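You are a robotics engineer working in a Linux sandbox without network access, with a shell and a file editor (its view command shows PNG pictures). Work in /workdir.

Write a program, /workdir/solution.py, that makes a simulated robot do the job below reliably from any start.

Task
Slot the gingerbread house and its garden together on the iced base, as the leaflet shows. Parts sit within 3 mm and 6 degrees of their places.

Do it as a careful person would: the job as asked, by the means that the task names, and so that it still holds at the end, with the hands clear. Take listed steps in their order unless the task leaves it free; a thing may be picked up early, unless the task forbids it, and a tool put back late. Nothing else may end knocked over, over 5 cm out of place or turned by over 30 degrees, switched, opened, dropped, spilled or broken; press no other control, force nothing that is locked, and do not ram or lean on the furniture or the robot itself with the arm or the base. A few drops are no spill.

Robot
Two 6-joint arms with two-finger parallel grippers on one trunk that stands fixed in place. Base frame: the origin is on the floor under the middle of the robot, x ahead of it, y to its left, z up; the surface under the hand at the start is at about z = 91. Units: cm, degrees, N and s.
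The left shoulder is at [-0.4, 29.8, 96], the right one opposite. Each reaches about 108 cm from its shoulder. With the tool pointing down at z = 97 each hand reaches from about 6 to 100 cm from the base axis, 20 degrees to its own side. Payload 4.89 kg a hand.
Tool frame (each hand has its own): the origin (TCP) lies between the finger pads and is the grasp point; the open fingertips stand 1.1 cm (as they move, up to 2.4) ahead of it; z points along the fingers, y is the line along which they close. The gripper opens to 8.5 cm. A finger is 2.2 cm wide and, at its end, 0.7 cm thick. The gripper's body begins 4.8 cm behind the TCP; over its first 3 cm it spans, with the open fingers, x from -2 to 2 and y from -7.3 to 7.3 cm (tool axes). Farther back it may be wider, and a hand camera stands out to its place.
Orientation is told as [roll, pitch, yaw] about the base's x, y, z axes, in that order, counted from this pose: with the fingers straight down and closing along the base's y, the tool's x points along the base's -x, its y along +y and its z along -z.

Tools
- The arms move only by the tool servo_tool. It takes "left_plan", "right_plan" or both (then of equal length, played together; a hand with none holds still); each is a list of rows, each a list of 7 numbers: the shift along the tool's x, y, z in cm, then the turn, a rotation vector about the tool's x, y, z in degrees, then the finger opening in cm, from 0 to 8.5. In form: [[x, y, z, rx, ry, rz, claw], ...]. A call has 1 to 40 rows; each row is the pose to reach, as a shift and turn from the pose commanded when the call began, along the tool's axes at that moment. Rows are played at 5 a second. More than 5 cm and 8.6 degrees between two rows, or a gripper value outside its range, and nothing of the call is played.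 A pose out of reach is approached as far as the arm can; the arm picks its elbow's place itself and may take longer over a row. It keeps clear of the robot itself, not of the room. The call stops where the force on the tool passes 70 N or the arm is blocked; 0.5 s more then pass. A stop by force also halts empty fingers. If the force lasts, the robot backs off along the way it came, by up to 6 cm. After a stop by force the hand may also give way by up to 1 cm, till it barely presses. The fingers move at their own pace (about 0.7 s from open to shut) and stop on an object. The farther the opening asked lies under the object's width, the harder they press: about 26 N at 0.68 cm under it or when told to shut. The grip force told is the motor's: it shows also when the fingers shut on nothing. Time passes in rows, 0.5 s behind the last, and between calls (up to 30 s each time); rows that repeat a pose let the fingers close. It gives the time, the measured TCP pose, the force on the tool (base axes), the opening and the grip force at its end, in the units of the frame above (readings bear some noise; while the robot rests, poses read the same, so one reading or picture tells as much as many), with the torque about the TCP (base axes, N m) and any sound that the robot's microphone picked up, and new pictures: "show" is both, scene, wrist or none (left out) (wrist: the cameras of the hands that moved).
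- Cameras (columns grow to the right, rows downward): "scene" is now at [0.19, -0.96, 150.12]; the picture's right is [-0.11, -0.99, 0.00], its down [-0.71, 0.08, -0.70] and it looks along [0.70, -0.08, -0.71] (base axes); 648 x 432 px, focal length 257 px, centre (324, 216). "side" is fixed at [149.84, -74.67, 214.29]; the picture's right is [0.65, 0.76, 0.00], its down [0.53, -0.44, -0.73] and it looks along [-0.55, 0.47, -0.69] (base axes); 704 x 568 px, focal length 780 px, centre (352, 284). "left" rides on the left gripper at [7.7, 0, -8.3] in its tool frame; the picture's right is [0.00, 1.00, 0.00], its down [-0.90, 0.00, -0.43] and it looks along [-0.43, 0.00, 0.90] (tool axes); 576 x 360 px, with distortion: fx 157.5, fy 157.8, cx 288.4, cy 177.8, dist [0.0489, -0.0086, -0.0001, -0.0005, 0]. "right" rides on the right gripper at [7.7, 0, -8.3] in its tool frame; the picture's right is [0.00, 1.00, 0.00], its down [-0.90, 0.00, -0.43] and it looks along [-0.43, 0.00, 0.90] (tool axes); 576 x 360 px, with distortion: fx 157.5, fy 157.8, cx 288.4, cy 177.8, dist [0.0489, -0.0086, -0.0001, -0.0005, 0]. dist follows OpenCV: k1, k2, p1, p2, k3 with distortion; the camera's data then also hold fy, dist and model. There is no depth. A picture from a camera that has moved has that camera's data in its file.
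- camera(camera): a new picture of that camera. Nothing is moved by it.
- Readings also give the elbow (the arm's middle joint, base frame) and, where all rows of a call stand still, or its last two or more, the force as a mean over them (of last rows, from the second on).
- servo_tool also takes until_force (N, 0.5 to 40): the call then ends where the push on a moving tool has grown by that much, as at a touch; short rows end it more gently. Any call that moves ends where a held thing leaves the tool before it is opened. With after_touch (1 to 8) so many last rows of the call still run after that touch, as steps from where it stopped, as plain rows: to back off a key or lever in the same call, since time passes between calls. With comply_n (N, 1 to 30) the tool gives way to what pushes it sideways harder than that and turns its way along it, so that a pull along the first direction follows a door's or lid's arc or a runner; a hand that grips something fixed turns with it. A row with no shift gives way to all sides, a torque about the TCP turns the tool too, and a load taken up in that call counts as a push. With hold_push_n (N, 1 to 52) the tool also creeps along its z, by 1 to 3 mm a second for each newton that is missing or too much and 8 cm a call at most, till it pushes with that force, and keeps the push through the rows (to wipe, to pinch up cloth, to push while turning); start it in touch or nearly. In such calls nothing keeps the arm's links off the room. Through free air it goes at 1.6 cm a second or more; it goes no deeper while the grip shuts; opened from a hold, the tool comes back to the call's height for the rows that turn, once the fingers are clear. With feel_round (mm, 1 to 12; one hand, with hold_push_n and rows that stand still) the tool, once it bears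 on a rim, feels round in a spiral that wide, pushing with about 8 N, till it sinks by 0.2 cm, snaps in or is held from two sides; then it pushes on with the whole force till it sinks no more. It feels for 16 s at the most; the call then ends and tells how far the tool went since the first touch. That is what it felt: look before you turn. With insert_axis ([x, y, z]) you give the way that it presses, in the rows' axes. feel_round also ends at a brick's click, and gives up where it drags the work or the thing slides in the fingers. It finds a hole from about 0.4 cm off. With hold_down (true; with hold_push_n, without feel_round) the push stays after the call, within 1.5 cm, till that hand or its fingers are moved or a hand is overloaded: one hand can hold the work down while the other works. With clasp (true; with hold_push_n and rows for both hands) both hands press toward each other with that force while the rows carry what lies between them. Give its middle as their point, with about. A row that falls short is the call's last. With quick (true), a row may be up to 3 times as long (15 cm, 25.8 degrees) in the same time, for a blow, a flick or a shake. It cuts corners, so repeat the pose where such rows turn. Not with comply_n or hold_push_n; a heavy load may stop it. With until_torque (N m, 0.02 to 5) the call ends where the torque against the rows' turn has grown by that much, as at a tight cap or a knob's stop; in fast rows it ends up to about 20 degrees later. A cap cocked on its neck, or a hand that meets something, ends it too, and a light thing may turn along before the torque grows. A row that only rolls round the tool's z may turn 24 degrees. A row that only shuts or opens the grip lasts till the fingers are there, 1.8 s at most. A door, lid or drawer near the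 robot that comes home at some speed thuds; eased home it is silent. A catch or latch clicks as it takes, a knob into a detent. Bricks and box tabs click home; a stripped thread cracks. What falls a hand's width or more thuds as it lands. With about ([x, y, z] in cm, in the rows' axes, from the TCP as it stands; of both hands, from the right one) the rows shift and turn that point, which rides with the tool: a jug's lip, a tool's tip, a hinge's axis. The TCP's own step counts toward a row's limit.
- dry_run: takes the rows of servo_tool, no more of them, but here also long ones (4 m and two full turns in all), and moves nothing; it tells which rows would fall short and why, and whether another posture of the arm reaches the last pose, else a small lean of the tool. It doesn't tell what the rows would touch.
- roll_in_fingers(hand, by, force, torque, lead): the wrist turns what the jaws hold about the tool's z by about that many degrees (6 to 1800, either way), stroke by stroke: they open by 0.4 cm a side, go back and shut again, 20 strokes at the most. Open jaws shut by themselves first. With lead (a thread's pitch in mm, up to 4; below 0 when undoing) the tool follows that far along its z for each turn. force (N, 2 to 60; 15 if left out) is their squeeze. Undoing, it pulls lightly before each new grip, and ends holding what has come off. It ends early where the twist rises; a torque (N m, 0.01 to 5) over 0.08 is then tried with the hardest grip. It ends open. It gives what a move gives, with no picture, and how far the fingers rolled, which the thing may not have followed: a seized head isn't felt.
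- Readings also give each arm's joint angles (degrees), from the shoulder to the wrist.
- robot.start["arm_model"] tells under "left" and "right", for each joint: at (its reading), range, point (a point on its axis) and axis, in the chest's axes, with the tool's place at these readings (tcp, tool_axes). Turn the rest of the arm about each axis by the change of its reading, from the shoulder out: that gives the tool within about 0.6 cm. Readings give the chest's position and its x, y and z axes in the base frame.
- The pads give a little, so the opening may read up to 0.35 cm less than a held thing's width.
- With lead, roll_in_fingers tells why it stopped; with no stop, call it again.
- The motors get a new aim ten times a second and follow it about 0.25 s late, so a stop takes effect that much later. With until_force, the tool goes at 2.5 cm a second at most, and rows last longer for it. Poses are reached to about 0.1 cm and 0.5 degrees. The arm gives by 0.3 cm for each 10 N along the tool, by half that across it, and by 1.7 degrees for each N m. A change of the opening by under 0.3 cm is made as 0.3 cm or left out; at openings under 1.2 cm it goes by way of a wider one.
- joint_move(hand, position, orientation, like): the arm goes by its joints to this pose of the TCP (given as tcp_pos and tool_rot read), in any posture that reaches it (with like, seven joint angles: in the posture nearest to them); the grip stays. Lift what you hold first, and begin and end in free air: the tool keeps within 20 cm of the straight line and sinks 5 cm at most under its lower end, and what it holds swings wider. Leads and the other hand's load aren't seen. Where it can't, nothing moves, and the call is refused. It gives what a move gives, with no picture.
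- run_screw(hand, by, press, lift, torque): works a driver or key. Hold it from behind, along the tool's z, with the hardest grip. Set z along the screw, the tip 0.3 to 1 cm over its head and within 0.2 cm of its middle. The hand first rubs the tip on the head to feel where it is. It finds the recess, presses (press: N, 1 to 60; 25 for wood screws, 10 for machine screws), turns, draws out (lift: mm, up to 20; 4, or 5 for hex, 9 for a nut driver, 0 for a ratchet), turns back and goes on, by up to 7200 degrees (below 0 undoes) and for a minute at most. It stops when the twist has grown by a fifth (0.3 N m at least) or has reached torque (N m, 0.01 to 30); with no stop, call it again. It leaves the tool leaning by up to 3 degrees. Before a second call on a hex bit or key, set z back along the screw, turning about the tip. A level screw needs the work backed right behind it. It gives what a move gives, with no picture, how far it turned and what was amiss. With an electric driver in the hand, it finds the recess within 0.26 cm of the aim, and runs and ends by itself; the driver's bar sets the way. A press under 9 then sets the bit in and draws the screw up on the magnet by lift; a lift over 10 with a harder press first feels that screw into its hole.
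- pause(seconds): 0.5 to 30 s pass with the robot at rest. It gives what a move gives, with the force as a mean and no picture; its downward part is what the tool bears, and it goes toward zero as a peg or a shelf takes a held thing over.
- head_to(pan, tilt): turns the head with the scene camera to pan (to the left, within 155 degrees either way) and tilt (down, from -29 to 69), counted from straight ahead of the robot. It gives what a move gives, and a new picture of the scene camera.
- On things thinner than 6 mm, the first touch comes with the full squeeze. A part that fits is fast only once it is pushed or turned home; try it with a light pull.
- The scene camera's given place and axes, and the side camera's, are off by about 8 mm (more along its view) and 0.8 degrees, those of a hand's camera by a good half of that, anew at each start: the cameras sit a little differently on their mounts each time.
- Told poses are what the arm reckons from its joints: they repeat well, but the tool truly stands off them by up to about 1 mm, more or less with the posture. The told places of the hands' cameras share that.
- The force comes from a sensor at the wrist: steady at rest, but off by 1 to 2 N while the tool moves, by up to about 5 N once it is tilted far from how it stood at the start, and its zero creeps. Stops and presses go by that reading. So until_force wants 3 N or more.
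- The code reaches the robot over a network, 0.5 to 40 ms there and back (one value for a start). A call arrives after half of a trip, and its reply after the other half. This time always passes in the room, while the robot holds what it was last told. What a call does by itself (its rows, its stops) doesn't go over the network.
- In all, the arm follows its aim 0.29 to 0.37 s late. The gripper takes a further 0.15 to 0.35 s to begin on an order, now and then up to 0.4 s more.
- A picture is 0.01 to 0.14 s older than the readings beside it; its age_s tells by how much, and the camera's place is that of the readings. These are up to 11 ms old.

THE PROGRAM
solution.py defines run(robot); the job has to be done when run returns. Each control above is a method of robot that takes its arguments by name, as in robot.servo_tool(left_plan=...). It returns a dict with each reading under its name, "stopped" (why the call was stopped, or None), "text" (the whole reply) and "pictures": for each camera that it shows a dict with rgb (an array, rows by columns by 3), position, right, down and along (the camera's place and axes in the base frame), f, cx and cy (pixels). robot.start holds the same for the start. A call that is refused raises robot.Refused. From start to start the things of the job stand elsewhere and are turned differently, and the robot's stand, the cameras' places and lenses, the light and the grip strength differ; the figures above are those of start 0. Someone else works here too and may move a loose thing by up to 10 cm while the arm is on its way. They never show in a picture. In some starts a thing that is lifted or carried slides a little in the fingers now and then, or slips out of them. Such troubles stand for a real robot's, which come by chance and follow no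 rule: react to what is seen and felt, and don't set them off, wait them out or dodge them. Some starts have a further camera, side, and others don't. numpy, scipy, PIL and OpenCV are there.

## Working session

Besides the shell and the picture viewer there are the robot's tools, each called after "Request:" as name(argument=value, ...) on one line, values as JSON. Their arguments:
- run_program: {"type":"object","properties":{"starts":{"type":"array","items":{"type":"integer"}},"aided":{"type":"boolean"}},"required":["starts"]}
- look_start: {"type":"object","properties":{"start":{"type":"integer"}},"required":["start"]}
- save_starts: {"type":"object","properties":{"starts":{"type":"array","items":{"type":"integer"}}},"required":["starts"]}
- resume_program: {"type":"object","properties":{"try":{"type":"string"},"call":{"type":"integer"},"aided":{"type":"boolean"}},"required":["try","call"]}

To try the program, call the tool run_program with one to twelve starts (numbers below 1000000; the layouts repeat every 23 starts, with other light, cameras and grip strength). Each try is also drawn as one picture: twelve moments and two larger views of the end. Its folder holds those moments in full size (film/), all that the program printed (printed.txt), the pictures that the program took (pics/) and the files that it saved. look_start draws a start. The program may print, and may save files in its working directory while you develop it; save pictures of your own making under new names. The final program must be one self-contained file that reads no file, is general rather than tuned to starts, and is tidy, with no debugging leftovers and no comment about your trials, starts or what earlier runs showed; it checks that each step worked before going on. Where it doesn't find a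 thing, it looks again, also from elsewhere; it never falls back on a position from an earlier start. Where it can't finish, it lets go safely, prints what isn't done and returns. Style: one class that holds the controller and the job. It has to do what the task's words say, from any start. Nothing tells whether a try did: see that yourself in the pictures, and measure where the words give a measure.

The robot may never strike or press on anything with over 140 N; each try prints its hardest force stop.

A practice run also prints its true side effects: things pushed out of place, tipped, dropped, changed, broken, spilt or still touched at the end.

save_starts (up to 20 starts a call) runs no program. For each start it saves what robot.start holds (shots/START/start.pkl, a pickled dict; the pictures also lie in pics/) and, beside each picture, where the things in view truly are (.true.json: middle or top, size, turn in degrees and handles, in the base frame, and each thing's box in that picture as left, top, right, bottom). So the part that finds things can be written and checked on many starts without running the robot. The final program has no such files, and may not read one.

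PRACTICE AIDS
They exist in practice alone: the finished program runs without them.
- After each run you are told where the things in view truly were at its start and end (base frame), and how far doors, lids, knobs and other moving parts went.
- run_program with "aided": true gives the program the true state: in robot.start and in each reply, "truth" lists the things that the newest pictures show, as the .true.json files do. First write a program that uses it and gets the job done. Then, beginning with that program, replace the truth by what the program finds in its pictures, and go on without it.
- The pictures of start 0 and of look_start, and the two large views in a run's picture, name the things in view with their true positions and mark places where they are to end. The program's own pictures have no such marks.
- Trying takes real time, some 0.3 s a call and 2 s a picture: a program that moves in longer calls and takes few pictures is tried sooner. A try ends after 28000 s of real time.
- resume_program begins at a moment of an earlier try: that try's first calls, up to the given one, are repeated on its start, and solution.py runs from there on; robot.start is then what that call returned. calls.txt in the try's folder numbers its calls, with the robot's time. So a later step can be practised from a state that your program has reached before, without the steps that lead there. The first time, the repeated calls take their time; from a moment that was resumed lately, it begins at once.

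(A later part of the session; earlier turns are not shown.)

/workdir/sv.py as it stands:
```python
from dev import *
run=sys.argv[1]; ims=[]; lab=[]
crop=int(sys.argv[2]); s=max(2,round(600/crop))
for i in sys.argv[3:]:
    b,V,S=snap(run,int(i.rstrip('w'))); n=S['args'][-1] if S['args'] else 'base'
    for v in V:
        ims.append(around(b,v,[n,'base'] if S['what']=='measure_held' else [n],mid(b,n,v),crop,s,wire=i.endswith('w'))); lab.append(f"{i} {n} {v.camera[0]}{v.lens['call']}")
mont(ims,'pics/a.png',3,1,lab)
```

```bash
cd /workdir; ./lg 024_start8 | grep -n "lollipop" | grep -v "align" | cut -c1-140 | tail -42; echo; ./lg 024_start20 | grep "lollipop" | grep -v "align" | cut -c1-140 | tail -40
```

```text
195:695 recognise#130 red lollipop True mid [78.21 -23.34 94.44] yaw 6.4 tilt 30.8 [0.95, 0.87, 0.56] 
197:701 pick right red lollipop True gap 2.20 grip 7.2 lean 0 joints [3. 36. 62. 98. 90. 34.] F [2.85 0.11 -0.45] 
198:708 measure_held#132 right red lollipop True slip [0.05 -0.03 -0.05 0.54 -0.98 1.02] [0.64, 0.07, 0.36] (5s)
199:711 measure_held#134 right red lollipop False slip [0.05 -0.03 -0.05 0.54 -0.98 1.02] [0.3, 0.22] 
200:711 measure_held#136 right red lollipop False slip [0.05 -0.03 -0.05 0.54 -0.98 1.02] [0.3, 0.22] 
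201:711 place right red lollipop False lean 30 joints [18. 38. 64. 105. 60. -124.] (11s)
203:721 lower right red lollipop height 0.06 F [2.6 0. 1.3] grip 8.0 
204:723 let_go right red lollipop mid [78.22 -23.23 94.5 ] yaw 6.6 tilt 30.6 
205:723 set_down right red lollipop mid [78.22 -23.23 94.5 ] yaw 6.6 tilt 30.6 
206:729 recognise#138 red lollipop True mid [77.96 -23.21 94.52] yaw 7.5 tilt 34.4 [0.88, 0.54, 0.56] 
208:735 pick right red lollipop True gap 2.24 grip 8.7 lean 0 joints [4. 35. 63. 98. 90. 19.] F [2.58 -0.14 -0.22] 
209:742 measure_held#140 right red lollipop False slip [-0. 0. 0. -0. -0. 0.] [0.78, 0.06, 0.28] (5s)
210:747 measure_held#142 right red lollipop True slip [-0. 0.01 0.04 0.5 0.26 -0.77] [0.67, 0.14, 0.3] (5s)
211:750 measure_held#144 right red lollipop False slip [-0. 0.01 0.04 0.5 0.26 -0.77] [0.22, 0.25] 
212:750 measure_held#146 right red lollipop True slip [-0.16 0.03 0.23 2.34 0.92 -3.66] [0.12, 0.42] 
214:756 lower right red lollipop height 0.06 F [1.66 0.03 0.55] grip 7.8 
215:760 let_go right red lollipop base off place [-0.09 -0.27 0.15 0.1 0.03 -0.12] 
216:760 place right red lollipop True lean 33 joints [15. 36. 64. 102. 57. -125.] (17s)
217:768 recognise#148 red lollipop False off place [-0.27 0.08 -0.06 -0.25 0.11 0.21] [0.15, 0.04, 0.0] 
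218:774 recognise#150 red lollipop False off place [-0.03 -0.03 -0.48 -0.75 -0.95 0.31] [0.15, 0.19, 0.0] 
219:780 recognise#152 red lollipop False off place [-0.36 0.07 -0.01 0.66 -0.8 -0.01] [0.07, 0.04, 0.15] 
220:806 recognise#155 red lollipop True mid [70.14 7.68 95.49] yaw 22.0 tilt 80.3 [0.67, 0.77, 0.89] 
222:813 pick left red lollipop True gap 2.17 grip 5.4 lean 15 joints [21. 46. 43. 76. 96. 157.] F [1.78 -1.4 -1.38] 
223:820 measure_held#157 left red lollipop True slip [-0.05 0.01 0.1 -0.27 -0.33 -1.25] [0.79, 0.46, 0.57] 
224:823 measure_held#159 left red lollipop True slip [-0.02 0. 0.05 0.43 -0.58 -1.52] [0.77, 0.44] 
226:831 lower left red lollipop height -0.10 F [0.17 1.92 -0.1 ] grip 5.2 
227:835 let_go left red lollipop base off place [-0.05 -0.05 -0.06 -0.09 -0.31 0.07] 
228:835 place left red lollipop True lean 66 joints [-1. 54. 40. 41. 42. 50.] (6s)
229:842 recognise#161 red lollipop True off place [-0.02 -0.05 0.09 1.56 -1.06 -1.37] [0.77, 0.98, 0.6] 
230:842 assemble red lollipop ==== True (99s)
231:849 recognise#163 yellow lollipop True mid [48.12 9.53 93.1 ] yaw 24.3 tilt 78.8 [0.58, 0.69, 0.79] 
232:858 recognise#165 yellow lollipop True mid [48.12 9.55 93.12] yaw 25.9 tilt 79.4 [0.56, 0.68, 0.7] 
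233:867 recognise#167 yellow lollipop True mid [48.09 9.54 93.09] yaw 25.0 tilt 79.5 [0.58, 0.71, 0.71] 
234:876 recognise#169 yellow lollipop True mid [48.12 9.54 93.14] yaw 25.8 tilt 79.6 [0.54, 0.69, 0.76] 
235:885 recognise#171 yellow lollipop True mid [48.09 9.54 93.15] yaw 24.9 tilt 77.8 [0.59, 0.65, 0.73] 
237:892 pick left yellow lollipop True gap 2.20 grip 6.4 lean 30 joints [18. 0. 127. 155. 77. -23.] F [1.6 0.14 -0.63] 
238:892 place left yellow lollipop False lean 30 joints [18. 0. 127. 155. 77. -23.] 
240:903 lower left yellow lollipop height 0.22 F [2.2 -2. 1.9] grip 7.0 
241:905 let_go left yellow lollipop mid [36.96 4.23 92.07] yaw 146.1 tilt 79.8 
242:905 set_down left yellow lollipop mid [36.96 4.23 92.07] yaw 146.1 tilt 79.8 
243:911 recognise#173 yellow lollipop True mid [37.04 4.07 91.93] yaw -24.8 tilt 79.6 [0.63, 0.54, 0.73] 
244:912 assemble yellow lollipop ==== False (19s)

836 lower left red lollipop height 0.92 F [-1.76 -0.01 -1.34] grip 6.2 
840 measure_held#154 left red lollipop True slip [-0.3 0.03 0.23 0.23 9.59 -2.85] [0.96, 0.96] 
849 lower left red lollipop height 0.90 F [-2.15 -0.41 -0.4 ] grip 6.0 
853 measure_held#156 left red lollipop True slip [-0.29 0.02 0.25 0.47 8.99 -2.33] [0.65, 1.0] 
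857 lower left red lollipop height 0.98 F [-2.13 -0.23 -1.52] grip 6.1 
861 measure_held#158 left red lollipop True slip [-0.26 0.01 0.24 0.59 7.86 -0.46] [0.75, 0.9] 
870 lower left red lollipop height 0.98 F [-2.12 -0.53 -0.47] grip 6.0 
874 measure_held#160 left red lollipop True slip [-0.25 0.01 0.23 0.4 7.48 -2.01] [0.59, 0.97] 
884 lower left red lollipop height 0.92 F [-2.22 -0.71 0.15] grip 5.6 
888 measure_held#162 left red lollipop True slip [-0.27 0.01 0.26 0.48 7.27 -1.51] [0.96, 0.97] 
897 lower left red lollipop height 0.89 F [-2.44 -0.14 -0.86] grip 5.6 
901 measure_held#164 left red lollipop True slip [-0.3 0.01 0.25 0.54 6.77 -2.2 ] [0.88, 0.97] 
905 lower left red lollipop height 0.83 F [-2.26 0.06 -1.15] grip 5.6 
909 measure_held#166 left red lollipop True slip [-0.27 0.01 0.2 0.41 6.91 -1.13] [0.81, 1.0] 
918 lower left red lollipop height 0.95 F [-2.39 -0.14 -0.28] grip 5.6 
922 measure_held#168 left red lollipop True slip [-0.27 0. 0.21 0.32 6.47 -1.92] [0.9, 0.97] 
926 lower left red lollipop height 0.89 F [-2.6 -0.1 0.1] grip 5.3 
927 place left red lollipop False lean 57 joints [26. 30. 77. 50. 103. -32.] (30s)
937 lower left red lollipop height -0.10 F [-1.11 -2.19 -0.37] grip 5.0 
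939 let_go left red lollipop mid [48.25 5.66 91.75] yaw 17.7 tilt 81.5 
939 set_down left red lollipop mid [48.25 5.66 91.75] yaw 17.7 tilt 81.5 
945 recognise#170 red lollipop True mid [47.94 5.72 91.85] yaw 14.4 tilt 81.3 [0.93, 0.87, 0.84] 
952 pick right red lollipop True gap 2.28 grip 8.7 lean 15 joints [29. 17. 99. 119. 75. 104.] F [0.59 -0.36 -0.22] 
960 measure_held#172 right red lollipop False slip [0. -0. 0. -0. -0. -0.] [0.29, 0.25, 0.12] (5s)
965 measure_held#174 right red lollipop False slip [0. -0. 0. -0. -0. -0.] [0.08, 0.24, 0.11] (5s)
965 place right red lollipop False lean 69 joints [44. 25. 124. 217. 80. -7.] (13s)
971 lower right red lollipop height 0.07 F [1.9 -0.6 0.7] grip 7.2 
973 let_go right red lollipop mid [47.91 5.73 91.92] yaw 14.4 tilt 81.3 
973 set_down right red lollipop mid [47.91 5.73 91.92] yaw 14.4 tilt 81.3 
980 recognise#176 red lollipop True mid [48.02 1.79 91.84] yaw -13.3 tilt 81.4 [0.94, 0.9, 0.67] 
987 pick left red lollipop True gap 2.28 grip 7.9 lean 0 joints [28. 14. 101. 114. 90. -77.] F [-0.56 1.59 -2.2 ] 
995 measure_held#178 left red lollipop True slip [-0.09 0.01 -0. -0.34 2.18 -0.69] [1.0, 0.8, 0.48] (4s)
998 measure_held#180 left red lollipop True slip [-0.2 0. 0.15 0.17 1.54 0.57] [0.13, 0.77] 
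1008 lower left red lollipop height 0.93 F [-3.72 0.01 4.25] grip 7.3 
1012 measure_held#182 left red lollipop True slip [-0.13 0. 0.07 0.16 1.37 1.17] [0.47, 0.62] 
1016 lower left red lollipop height -0.08 F [-3.55 -0.11 0.51] grip 7.7 
1020 let_go left red lollipop base off place [-0.06 0. -0.07 0.09 -0.13 -0.6 ] 
1020 place left red lollipop True lean 78 joints [38. 45. 64. 32. 120. 0.] (11s)
1028 recognise#184 red lollipop True off place [-0.39 -0.12 -0.02 1.84 -1.27 -0.63] [0.95, 0.79, 0.85] 
1029 assemble red lollipop ==== False (126s)
```

```bash
cd /workdir && ./lg 024_start8 842 893 | cut -c1-110 | awk '!s[$2$3$4$5]++' | head -20;  python3 sv.py 024_start8 70 132 134 146
```

```text
842 recognise#161 red lollipop True off place [-0.02 -0.05 0.09 1.56 -1.06 -1.37] [0.77, 0.98, 0.6] 
842 assemble red lollipop ==== True (99s)
849 recognise#163 yellow lollipop True mid [48.12 9.53 93.1 ] yaw 24.3 tilt 78.8 [0.58, 0.69, 0.79] 
858 recognise#165 yellow lollipop True mid [48.12 9.55 93.12] yaw 25.9 tilt 79.4 [0.56, 0.68, 0.7] 
867 recognise#167 yellow lollipop True mid [48.09 9.54 93.09] yaw 25.0 tilt 79.5 [0.58, 0.71, 0.71] 
876 recognise#169 yellow lollipop True mid [48.12 9.54 93.14] yaw 25.8 tilt 79.6 [0.54, 0.69, 0.76] 
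885 recognise#171 yellow lollipop True mid [48.09 9.54 93.15] yaw 24.9 tilt 77.8 [0.59, 0.65, 0.73] 
891 set_fingers left ask 1.92 gap 2.20 grip 6.4 
892 pick left yellow lollipop True gap 2.20 grip 6.4 lean 30 joints [18. 0. 127. 155. 77. -23.] F [1.6 0.14 -0
892 place left yellow lollipop False lean 30 joints [18. 0. 127. 155. 77. -23.] 
```

View /workdir/pics/a.png

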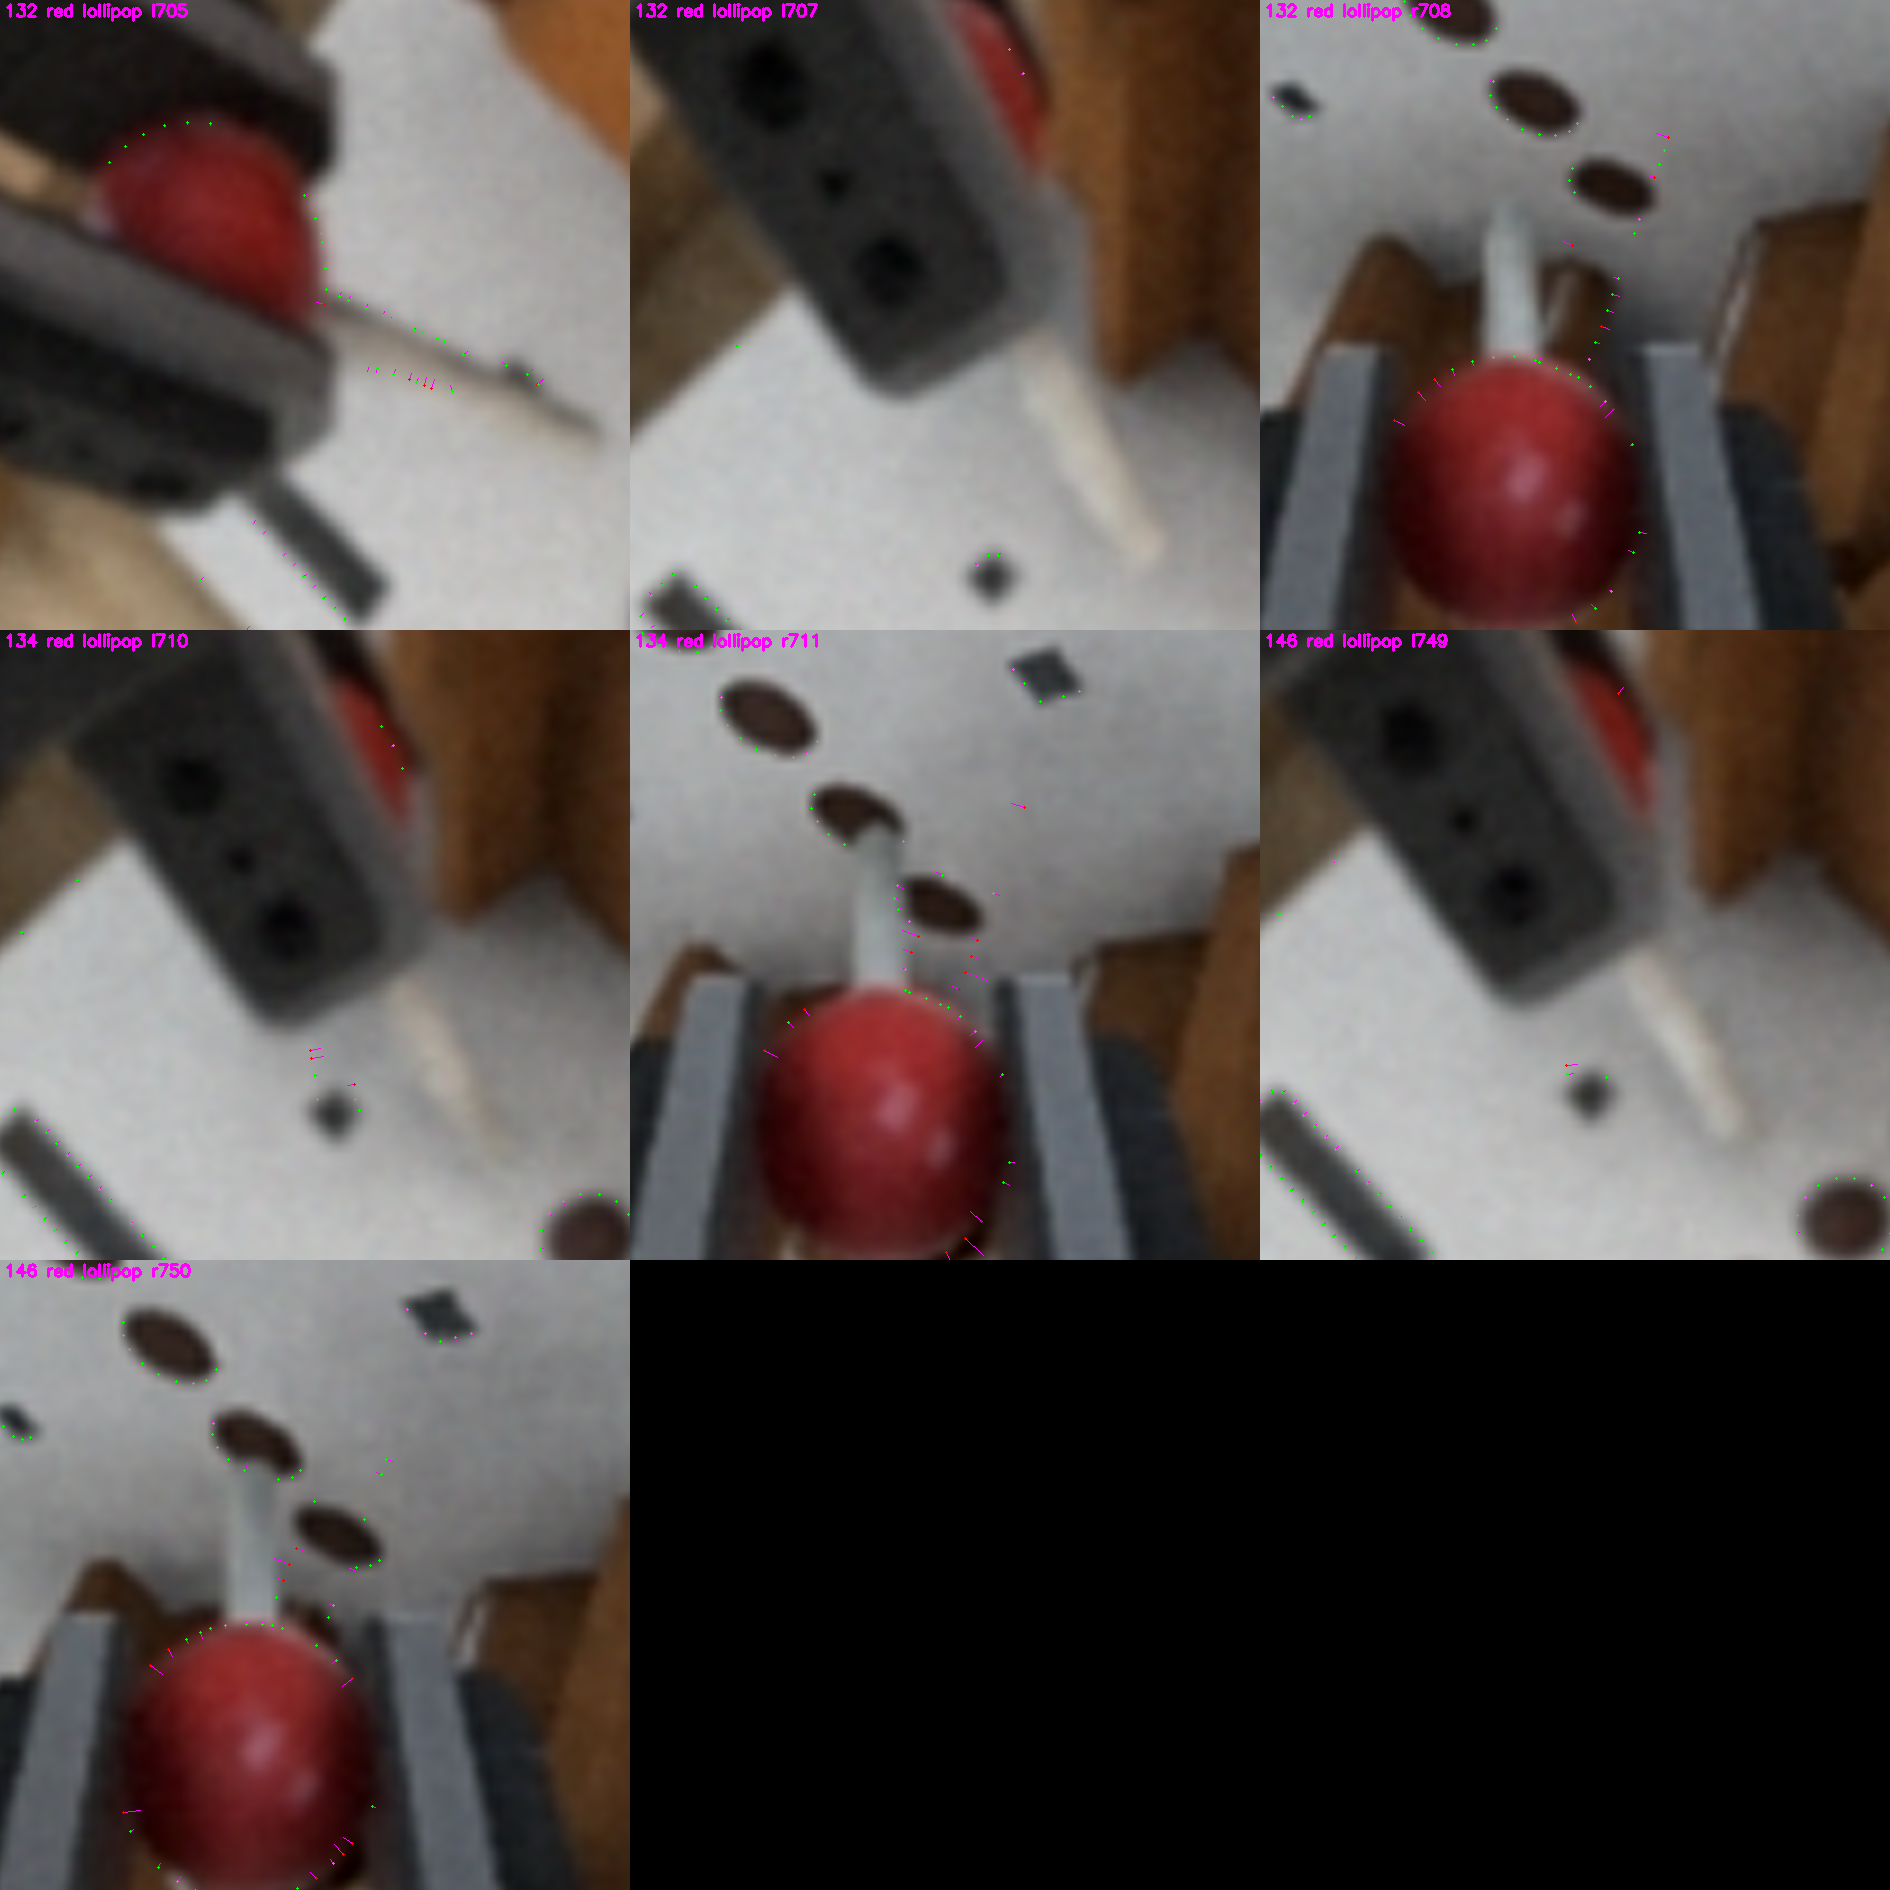

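```bash
cd /workdir; wc -l src/*.py; cat src/a_model.py
```

```text
  432 src/a_model.py
  494 src/b2_job.py
  551 src/b_job.py
    4 src/c_run.py
   85 src/z_debug.py
 1566 total
"""Slots the gingerbread house and its garden together on the iced base.

Every thing is modelled as a set of convex pieces. The same models serve to find the things in
the pictures, to measure their poses by their edges, and to keep the hands clear of them.
Lengths are in cm, angles in degrees, forces in N. A pose is a 4 x 4 matrix.
"""
from collections import namedtuple
from functools import lru_cache
from itertools import chain, islice, product
from types import SimpleNamespace

import cv2
import numpy as np
from numpy.linalg import inv, norm
from scipy.sparse.csgraph import dijkstra
from scipy.spatial import ConvexHull
from scipy.spatial.distance import cdist
from scipy.spatial.transform import Rotation

# ---------------------------------------------------------------- poses

UP = np.array([0.0, 0.0, 1.0])


def pose(shift=(0, 0, 0), turn=(0, 0, 0)):
    """The pose with this shift and this rotation vector."""
    matrix = np.eye(4)
    matrix[:3, :3] = cv2.Rodrigues(np.radians(np.array(turn, float)))[0]
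    matrix[:3, 3] = shift
    return matrix


def step(numbers):
    return pose(numbers[:3], numbers[3:6])


def numbers_of(matrix):
    """The shift and the rotation vector of a pose, as six numbers."""
    return np.r_[matrix[:3, 3], Rotation.from_matrix(matrix[:3, :3]).as_rotvec(degrees=True)]


def carry(matrix, points):
    return np.asarray(points) @ matrix[:3, :3].T + matrix[:3, 3]


def unit(vectors):
    return vectors / (norm(vectors, axis=-1, keepdims=True) + 1e-12)


def from_axes(origin, z_axis, y_hint):
    """The pose with this z axis whose y axis is nearest to the hint."""
    z = unit(np.array(z_axis, float))
    x = unit(np.cross(y_hint, z))
    return np.vstack([np.c_[x, np.cross(z, x), z, origin], [0, 0, 0, 1]])


def angle(a, b):
    return np.degrees(np.arccos(np.clip(unit(a) @ unit(b), -1, 1)))


def turn_onto(a, b):
    """The least turn that takes one direction onto another."""
    return pose(turn=unit(np.cross(a, b)) * angle(a, b))


def ramp(value, zero_at, one_at):
    return np.clip((value - zero_at) / (one_at - zero_at), 0, 1)


SAME = pose()
HALF_TURN = pose(turn=(0, 0, 180))
FINGERS_DOWN = pose(turn=(0, 180, 0))

# ---------------------------------------------------------------- shapes

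COLOURS = {
    "table": (130, 124, 112), "wood": (112, 92, 66), "white": (135, 133, 130),
    "hole": (42, 34, 26), "ginger": (96, 55, 28), "green": (30, 68, 38), "pink": (135, 95, 104),
    "red": (112, 32, 31), "yellow": (128, 100, 23), "stick": (148, 146, 143),
    "black": (30, 29, 28), "shade": (95, 92, 88), "room": (90, 90, 90), "unknown": (0, 0, 0)}
COLOUR_NUMBER = {name: number for number, name in enumerate(COLOURS)}
UNMEASURED = [COLOUR_NUMBER[name] for name in ("shade", "wood", "unknown")]
LOG_COLOUR = np.log(np.array(list(COLOURS.values())) + 6.0)


def piece(colour, corners, spacing=0.35):
    """A convex piece: its planes, and points along its edges with their directions."""
    corners = np.unique(np.round(corners, 5), axis=0)
    planes = np.unique(ConvexHull(corners).equations.round(4) + 0.0, axis=0)
    lies_on = (np.abs(corners @ planes[:, :3].T + planes[:, 3]) < 3e-3).astype(int)
    points, directions = [], []
    for i, j in np.argwhere(np.triu(lies_on @ lies_on.T >= 2, 1)):
        edge = corners[j] - corners[i]
        if norm(edge) > 0.05:
            count = int(np.ceil(norm(edge) / spacing))
            points += [corners[i] + edge * (k + 0.5) / count for k in range(count)]
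            directions += [unit(edge)] * count
    low, high = corners.min(0), corners.max(0)
    bounds = np.r_[np.c_[np.eye(3), -high], np.c_[-np.eye(3), low]]
    return SimpleNamespace(
        colour=COLOUR_NUMBER[colour], corners=corners, planes=np.r_[planes, bounds],
        low=low, high=high, centre=(low + high) / 2, radius=norm(high - low) / 2,
        points=np.array(points), directions=np.array(directions))


def box(colour, x, y, z, spacing=0.35):
    return piece(colour, list(product(x, y, z)), spacing)


def plate(colour, middle, *sides):
    """A plate 0.8 thick from convex outlines (x, z): one across its middle, the others mirrored."""
    outlines = [middle + [(-x, z) for x, z in middle]]
    outlines += [[(sign * x, z) for x, z in side] for side in sides for sign in (1, -1)]
    return [piece(colour, [(x, y, z) for x, z in outline for y in (-0.4, 0.4)])
            for outline in outlines]


def rod(colour, radius, span, at=SAME, spacing=0.35):
    """A round rod along z."""
    turns = np.arange(16) * np.pi / 8
    ring = 1.013 * radius * np.c_[np.cos(turns), np.sin(turns)]
    return piece(colour, carry(at, [(x, y, z) for x, y in ring for z in span]), spacing)


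def directions_all_round(count):
    z = np.linspace(-1, 1, 2 * count + 1)[1::2]
    turns = np.arange(count) * np.pi * (3 - np.sqrt(5))
    return np.c_[np.sqrt(1 - z * z) * np.cos(turns), np.sqrt(1 - z * z) * np.sin(turns), z]


def marking(x, y, length, width=0.9, z=0):
    """The mouth of a slot."""
    return box("hole", (x - length / 2, x + length / 2), (y - width / 2, y + width / 2),
               (z - 0.01, z + 0.01), max(0.25, length / 20))


def leaning(colour, across, heights):
    """A patch of the leaflet, which leans back."""
    return piece(colour, [(x, 0.47 * z + y, z) for x, y, z in product(across, (0, 0.5), heights)], 2)


def lollipop(colour):
    """Its origin is the middle of the ball; the stick points along -z."""
    return [piece(colour, 1.215 * directions_all_round(110)), rod("stick", 0.27, (-STICK, -1.1), spacing=0.2)]


TABLE_TOP = 91.0
BOARD_TOP = 92.2
BASE_TOP = 94.6
STICK = 5.2
ALONG_X = pose(turn=(0, 90, 0))
GABLE_SIDES = ([(4.55, 0), (5.45, 0), (5.45, 3), (4.55, 3)],
               [(5.45, 0), (6.9, 0), (6.9, 5), (5.45, 6.45)],
               [(6.9, 0), (8, 0), (8, 5.05), (7.47, 5.57), (6.9, 5)])
TREE_TIERS = ([(0.45, 0.8), (3.2, 0.8), (2.05, 3.4), (0.45, 3.4)],
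              [(0.45, 3.4), (2.6, 3.4), (1.35, 5.8), (0.45, 5.8)])

# A plate's origin is where its middle meets the top of the base; the base's is on its top.
SHAPES = {
    "table": [box("table", (19, 125), (-75, 95), (-4, 0), 50)],
    "mast": [box("unknown", (-9, 3), (-4, 4), (80, 140), 50),
             box("unknown", (-12, 7), (-10, 10), (140, 165), 50)],
    "board": [box("wood", (-12.5, 67.3), (-25.65, 7.65), (-1.2, 0), 1.5),
              box("wood", (-9.5, 9.5), (-10.8, 6.3), (0, 2.2), 1),
              box("wood", (45.5, 64.5), (-9.05, 6.75), (0, 2.2), 1),
              *[box("wood", (x - 0.5, x + 0.5), (-13.4, -11.4), (0, 1), 1) for x in (51, 59)],
              *[marking(0, y, 16.3 if y >= 0 else 13.1, z=2.2) for y in (-9, -4.5, 0, 4.5)],
              *[marking(x, y, 6.8, z=2.2) for x, y in product((50, 60), (-3.2, 1, 5.2))],
              *[marking(x, -7.6, 0.66, 0.66, 2.2) for x in (51.5, 58.5)]],
    "leaflet": [leaning("white", (-21, 21), (0, 26.7)), leaning("hole", (-19.7, 10.6), (24.5, 26.1)),
                *[leaning("ginger", (x - 1.6, x + 1.6), (z - 1.2, z + 1.2))
                  for x, z in ((-5.2, 20.8), (5.2, 20.8), (15.4, 20.8), (-2.4, 5.6), (11.2, 5.6))]],
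    "base": [box("white", (-14, 14), (-11, 11), (-0.02, 0), 1.2),
             box("shade", (-14, 14), (-11, 11), (-2.1, -0.02), 1.5),
             box("unknown", (-14.5, 14.5), (-11.5, 11.5), (-2.4, -2.1), 1.5),
             marking(-4.5, 8.5, 5.1), marking(-7.5, -0.5, 2.5), marking(-1.5, -0.5, 2.5),
             marking(9.5, 5.5, 2.5), marking(9.5, -4.5, 2.5),
             marking(-10.1, -9.2, 3.7), marking(1.1, -9.2, 3.7),
             marking(-8.5, -5.5, 0.66, 0.66), marking(-0.5, -5.5, 0.66, 0.66),
             *[rod("hole", 0.68, (-0.01, 0.03), pose((-4.5, -2.2 - 1.95 * k, 0)))
               for k in range(5)]],
    "door gable": plate("ginger", [(1.5, 5.1), (1.5, 10.4), (0, 11.9)],
                        [(1.5, 0), (4.55, 0), (4.55, 7.35), (1.5, 10.4)],
                        [(0, 5.1), (1.5, 4.3), (1.5, 5.1)],
                        [(1.8, 0), (1.8, -1.2), (4.2, -1.2), (4.2, 0)], *GABLE_SIDES),
    "window gable": plate("ginger", [(4.55, 0), (4.55, 7.35), (0, 11.9)],
                          [(0, 0), (0, -1.2), (2.5, -1.2), (2.5, 0)], *GABLE_SIDES),
    "wall": plate("ginger", [(6.4, 3), (6.4, 6)], [(0, 0), (4.05, 0), (4.05, 3), (0, 3)],
                  [(4.95, 0), (6.4, 0), (6.4, 3), (4.95, 3)]),
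    "lower tree half": plate("green", [(0.45, -1.2), (0.45, 3.8)], *TREE_TIERS,
                             [(0.45, -1.2), (1.2, -1.2), (1.2, 0.8), (0.45, 0.8)],
                             [(0.45, 5.8), (1.85, 5.8), (1.06, 7.5), (0.45, 7.5)]),
    "pointed tree half": plate("green", [(1.85, 5.8), (0, 9.8)], *TREE_TIERS,
                               [(0.45, 0), (1.2, 0), (1.2, 0.8), (0.45, 0.8)],
                               [(0, 3.8), (0.45, 3.8), (0.45, 5.8), (0, 5.8)]),
    "fence": plate("ginger", [(0.6, 0), (0.6, 2.7), (0, 3.3)],
                   [(0, 0), (0, -1.2), (1.8, -1.2), (1.8, 0)],
                   *[[(x - 0.6, 0), (x + 0.6, 0), (x + 0.6, 2.7), (x, 3.3), (x - 0.6, 2.7)]
                     for x in (1.2, 2.4)]),
    "roof": [box("ginger", (-4.9, 4.9), (-6.5, 6.5), (-0.4, 0.4), 0.5), rod("pink", 1, (0.4, 2.2))],
    "candy stick": [rod("red" if k % 2 else "stick", 0.6,
                        (11 * k / 15 - 5.5, 11 * (k + 1) / 15 - 5.5), ALONG_X) for k in range(15)],
    "red lollipop": lollipop("red"),
    "yellow lollipop": lollipop("yellow"),
}


@lru_cache(maxsize=None)
def gripped_roof(yaw, force):
    """A roof gives a little between pads that close square to this direction."""
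    turn = pose(turn=(0, 0, yaw))
    squash = turn @ np.diag([1, 0.985 - 0.004 * force, 1, 1]) @ inv(turn)
    return [piece(list(COLOURS)[p.colour], carry(squash, p.corners)) for p in SHAPES["roof"]]


# ---------------------------------------------------------------- the robot

SIDES = {"left": 1, "right": -1}
UPPER_ARM, FOREARM, SIDE_STEP, WRIST_STEP, HAND_LENGTH = 42.5, 39.2, 13.4, 10.0, 24.21
SHOULDER, ARM_RADIUS = np.array([6.0, -42.0, 96.0]), 6.0
JOINT_RANGE = np.array([(-24.5, 110), (-60, 100), (16, 150), (-55, 260), (22, 158), (-168, 168)])
STEPS = np.array([0.1, 0.1, 0.1, 0.5, 0.5, 0.5])  # the arm moves by whole steps of this size


def other(hand):
    return "left" if hand == "right" else "right"


def finger_tip(gap):
    """How far the finger tips stand ahead of the TCP."""
    return np.sqrt(5.7 ** 2 - (gap / 2 - 0.6) ** 2) - 3.3


@lru_cache(maxsize=None)
def gripper(gap):
    """The pieces of a hand at this opening, in its tool frame; the two pads come first."""
    g, tip = gap / 2, finger_tip(gap)
    links = [("black", 1.1, [(g, tip), (g + 0.72, tip), (g + 0.72, tip - 3.8), (g, tip - 3.8)]),
             ("unknown", 1.1, [(g + 0.7, tip - 0.65), (g + 1.45, tip - 0.9),
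                               (g + 1.45, tip - 4), (g + 0.7, tip - 4)]),
             ("unknown", 1.4, [(g, tip - 3.8), (g + 1.45, tip - 3.9), (g + 3.1, tip - 4.6),
                               (g + 3.1, tip - 6), (g, tip - 6.3)]),
             ("unknown", 1.4, [(g + 3.1, tip - 4.6), (6.4 + 0.2 * g, -6.6 - 0.5 * g),
                               (6.4 + 0.2 * g, -8.5 - 0.4 * g), (3, -10), (g + 1.5, tip - 6)]),
             ("unknown", 2.0, [(g, tip - 4.9), (g + 1.4, tip - 4.9), (2, -10), (0.6, -10)])]
    pieces = [piece(colour, [(x, sign * y, z) for y, z in outline for x in (-half, half)], 0.5)
              for colour, half, outline in links for sign in (1, -1)]
    palm = [(x, sign * y, z) for half, y, z in ((1.9, 2.8, -4.8), (3.2, 4, -7), (3.8, 4, -9.3))
            for x in (-half, half) for sign in (1, -1)]
    return pieces + [piece("unknown", palm, 0.7), rod("unknown", 4, (-19, -9.3), spacing=2),
                     box("unknown", (-6.2, -3.5), (-2, 2), (-12.5, -8), 0.7)]


@lru_cache(maxsize=None)
def gripper_points(gap):
    """Points all over a hand and its camera, each with the room that it is to keep."""
    pieces = gripper(gap) + [box("unknown", (4, 9.7), (-2.4, 2.4), (-12, -7.8), 0.7)]
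    points = np.vstack([array for p in pieces for array in (p.points, p.corners)])
    return np.c_[points, np.clip(0.08 * (finger_tip(gap) - 2 - points[:, 2]), 0, 1)]


def mirrored(matrix, hand):
    """The left arm is the mirror image of the right one."""
    mirror = np.diag([1.0, -SIDES[hand], 1, 1])
    return mirror @ matrix @ mirror


def shoulder_of(hand):
    return SHOULDER * (1, -SIDES[hand], 1)


def joints_for(hand, tool):
    """The six joint angles for a tool pose, or None where they are out of the working range."""
    x, _, z, tcp = mirrored(tool, hand)[:3].T
    wrist = tcp - HAND_LENGTH * z - SHOULDER
    if norm(wrist[:2]) < 1.5 * SIDE_STEP:
        return None
    swing = np.arctan2(wrist[1], wrist[0]) - np.arcsin(SIDE_STEP / norm(wrist[:2]))
    ahead = np.array([np.cos(swing), np.sin(swing), 0])
    aside = np.array([-ahead[1], ahead[0], 0])
    link = unit(np.cross(z, aside))
    end = wrist - WRIST_STEP * link
    out, up = end @ ahead, end[2]
    cosine = (out ** 2 + up ** 2 - UPPER_ARM ** 2 - FOREARM ** 2) / (2 * UPPER_ARM * FOREARM)
    elbow = np.arccos(np.clip(cosine, -1, 1))
    lift = np.arctan2(out, up) - np.arctan2(FOREARM * np.sin(elbow), UPPER_ARM + FOREARM * cosine)
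    pitch = lift + elbow + np.arctan2(link[2], link @ ahead)
    roll = np.arctan2(np.cross(-link, x) @ z, -link @ x)
    joints = np.degrees([swing, lift, elbow, pitch, np.arccos(z @ aside), roll])
    return joints if np.all((joints > JOINT_RANGE[:, 0]) & (joints < JOINT_RANGE[:, 1])) else None


def arm_at(hand, joints):
    """The tool pose at these joint angles, and balls (x, y, z, radius) that enclose the arm."""
    swing, lift, elbow, pitch, tilt, roll = np.radians(joints)
    ahead = np.array([np.cos(swing), np.sin(swing), 0])
    aside = np.array([-ahead[1], ahead[0], 0])
    upper, fore, link = (np.sin(a) * ahead + np.cos(a) * UP
                         for a in (lift, lift + elbow, lift + elbow - pitch + np.pi / 2))
    bend = SHOULDER + UPPER_ARM * upper
    end = bend + FOREARM * fore
    corner = end + SIDE_STEP * aside
    wrist = corner + WRIST_STEP * link
    z = np.cos(tilt) * aside + np.sin(tilt) * np.cross(aside, link)
    x = -np.cos(roll) * link - np.sin(roll) * np.cross(z, link)
    tool = np.vstack([np.c_[x, np.cross(z, x), z, wrist + HAND_LENGTH * z], [0, 0, 0, 1]])
    chain = [bend + SIDE_STEP * aside, bend, end, corner, wrist, wrist + 5 * z]
    centres = np.vstack([np.linspace(a, b, int(norm(b - a) / 4) + 2)
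                         for a, b in zip(chain, chain[1:])])
    return mirrored(tool, hand), np.c_[centres * (1, -SIDES[hand], 1), np.full(len(centres), ARM_RADIUS)]


# ---------------------------------------------------------------- rays and distances

def bounds_of(pieces):
    return np.min([p.low for p in pieces], axis=0), np.max([p.high for p in pieces], axis=0)


def distance_to(pieces, points, radii, limit):
    """The least distance from balls to pieces, counted up to the limit."""
    low, high = bounds_of(pieces)
    near = np.maximum(points - high, low - points).max(1) - radii < limit
    points, radii = points[near], radii[near]
    for p in pieces if near.any() else ():
        limit = min(limit, ((points @ p.planes[:, :3].T + p.planes[:, 3]).max(1) - radii).min())
    return limit


def hits(p, origins, rays):
    """The rays (unit vectors) that hit a piece, and how far they run."""
    to_centre = p.centre - origins
    along = np.maximum(np.einsum("ij,ij->i", rays, to_centre), 0)
    near = np.flatnonzero(np.einsum("ij,ij->i", to_centre, to_centre) - along ** 2 < p.radius ** 2)
    if not len(near):
        return near, np.zeros(0)
    slopes = rays[near] @ p.planes[:, :3].T + 1e-12
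    runs = -(origins[near] @ p.planes[:, :3].T + p.planes[:, 3]) / slopes
    enter = np.where(slopes < 0, runs, -np.inf).max(1)
    leave = np.where(slopes > 0, runs, np.inf).min(1)
    hit = (enter < leave) & (enter > 0)
    return near[hit], enter[hit]


# ---------------------------------------------------------------- pictures

GAMMA = 2.2


def project(lens, points):
    """Array coordinates (column, row) of points that are given in the camera's frame."""
    depth = np.maximum(points[..., 2], 1e-3)
    x, y = points[..., 0] / depth, points[..., 1] / depth
    k1, k2, p1, p2, _ = lens.get("dist", np.zeros(5))
    square = np.minimum(x * x + y * y, 5)
    scale = 1 + square * (k1 + k2 * square)
    column = x * scale + 2 * p1 * x * y + p2 * (square + 2 * x * x)
    row = y * scale + p1 * (square + 2 * y * y) + 2 * p2 * x * y
    return np.stack([lens["cx"] + lens["f"] * column,
                     lens["cy"] + lens.get("fy", lens["f"]) * row], -1) - 0.5


def sample(image, pixels):
    """The image's values at a two-dimensional array of pixels; 0 outside it."""
    pixels = np.clip(pixels, -9, 9999).astype(np.float32)
    return cv2.remap(image, pixels[..., 0], pixels[..., 1], cv2.INTER_LINEAR)


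def colour_maps(image):
    """For each telling colour, how much each pixel looks like it (0 to 1)."""
    logs = np.log(cv2.GaussianBlur(image, (0, 0), 0.7) + 4)
    warm, sunny = logs[..., 0] - logs[..., 1], logs[..., 1] - logs[..., 2]
    light = logs[..., 1] - np.percentile(logs[..., 1], 90)
    around = cv2.morphologyEx(logs, cv2.MORPH_CLOSE, np.ones((13, 13)))
    white = ramp(around[..., 0] - around[..., 2], 0.3, 0.15) * ramp(
        around[..., 1] - np.percentile(logs[..., 1], 90), -0.7, -0.4)

    def without_icing(share):
        return cv2.morphologyEx(share, cv2.MORPH_CLOSE, np.ones((7, 7)))

    return {
        "ginger": without_icing(ramp(warm, 0.28, 0.42) * ramp(sunny - 0.35 * warm, 0, 0.15)
                                * ramp(sunny - warm, 0.75, 0.5)),
        "green": without_icing(ramp(warm, -0.15, -0.4) * ramp(sunny, 0.2, 0.4)),
        "pink": ramp(warm, 0.1, 0.2) * ramp(warm, 0.7, 0.5) * ramp(sunny, 0.08, -0.02)
        * ramp(light, -1.3, -0.9),
        "red": ramp(warm, 0.4, 0.7) * ramp(sunny - 0.35 * warm, 0.1, -0.05),
        "yellow": ramp(sunny - warm, 0.4, 0.7) * ramp(warm, -0.05, 0.08) * ramp(light, -1.4, -1),
        "hole": ramp(around[..., 1] - logs[..., 1], 0.12, 0.6) * white,
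        "white": white * ramp(around[..., 1] - logs[..., 1], 0.3, 0.1)}


def find_edges(image, pixels, normals, colours, reach):
    """Looks along each normal for the step from the first of its two colours to the second.

    Gives how far from the pixel the step lies, and whether there is one.
    """
    half = int(np.clip(reach, 3, 7))
    places = np.arange(-2 * reach - 7, 2 * reach + 8) / 2
    profiles = sample(image, pixels[:, None] + places[:, None] * normals[:, None])
    soften = np.eye(3) - 0.22
    expected = (LOG_COLOUR[colours[:, 1]] - LOG_COLOUR[colours[:, 0]]) @ soften
    any_brightness = np.any(colours == COLOUR_NUMBER["room"], axis=1, keepdims=True)
    expected -= any_brightness * expected.mean(1, keepdims=True)
    size = norm(expected, axis=1, keepdims=True) + 1e-6
    sums = np.cumsum(np.log(profiles + 6) @ soften, axis=1)
    sums = np.concatenate([np.zeros_like(sums[:, :1]), sums], axis=1)
    at = np.arange(7, len(places) - 7)
    steps = (sums[:, at + half + 1] - sums[:, at + 1] - sums[:, at] + sums[:, at - half]) / half
    strength = np.where(size > 0.15, np.einsum("nmc,nc->nm", steps, expected) / size ** 2,
                        norm(steps, axis=2) / 0.12)
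    peaks = np.zeros(strength.shape, bool)
    peaks[:, 1:-1] = (strength[:, 1:-1] >= strength[:, :-2]) & (strength[:, 1:-1] > strength[:, 2:])
    merit = peaks * np.minimum(strength, 0.8 + 0.1 * strength) * (1 - 0.4 * (places[at] / reach) ** 2)
    best = merit.argmax(1)
    rows = np.arange(len(best))
    window = profiles[rows[:, None], at[best][:, None] + np.arange(-5, 6)] ** GAMMA
    rises = np.maximum(np.einsum("nmc,nc->nm", np.diff(window, axis=1),
                                 window[:, -1] - window[:, 0]), 1e-6) ** 2
    offsets = places[at[best]] + rises @ np.linspace(-2.25, 2.25, 10) / rises.sum(1)
    return offsets, peaks[rows, best] & (strength[rows, best] > 0.25)


def solve(errors, spread, start):
    """The numbers that make the pixel errors small, robustly, and lie about `spread` from 0."""
    numbers = np.array(start, float)
    for width in (3, 1.5, 0.8, 0.5, 0.5):
        now = errors(numbers)
        slopes = np.stack([errors(numbers + 1e-3 * e) - now for e in np.eye(len(numbers))], 1) * 1e3
        weighted = slopes.T * (1.5 / (1 + (now / width) ** 2))
        numbers -= np.linalg.solve(weighted @ slopes + np.diag(spread ** -2.0),
                                   weighted @ now + numbers / spread ** 2)
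    return numbers
```

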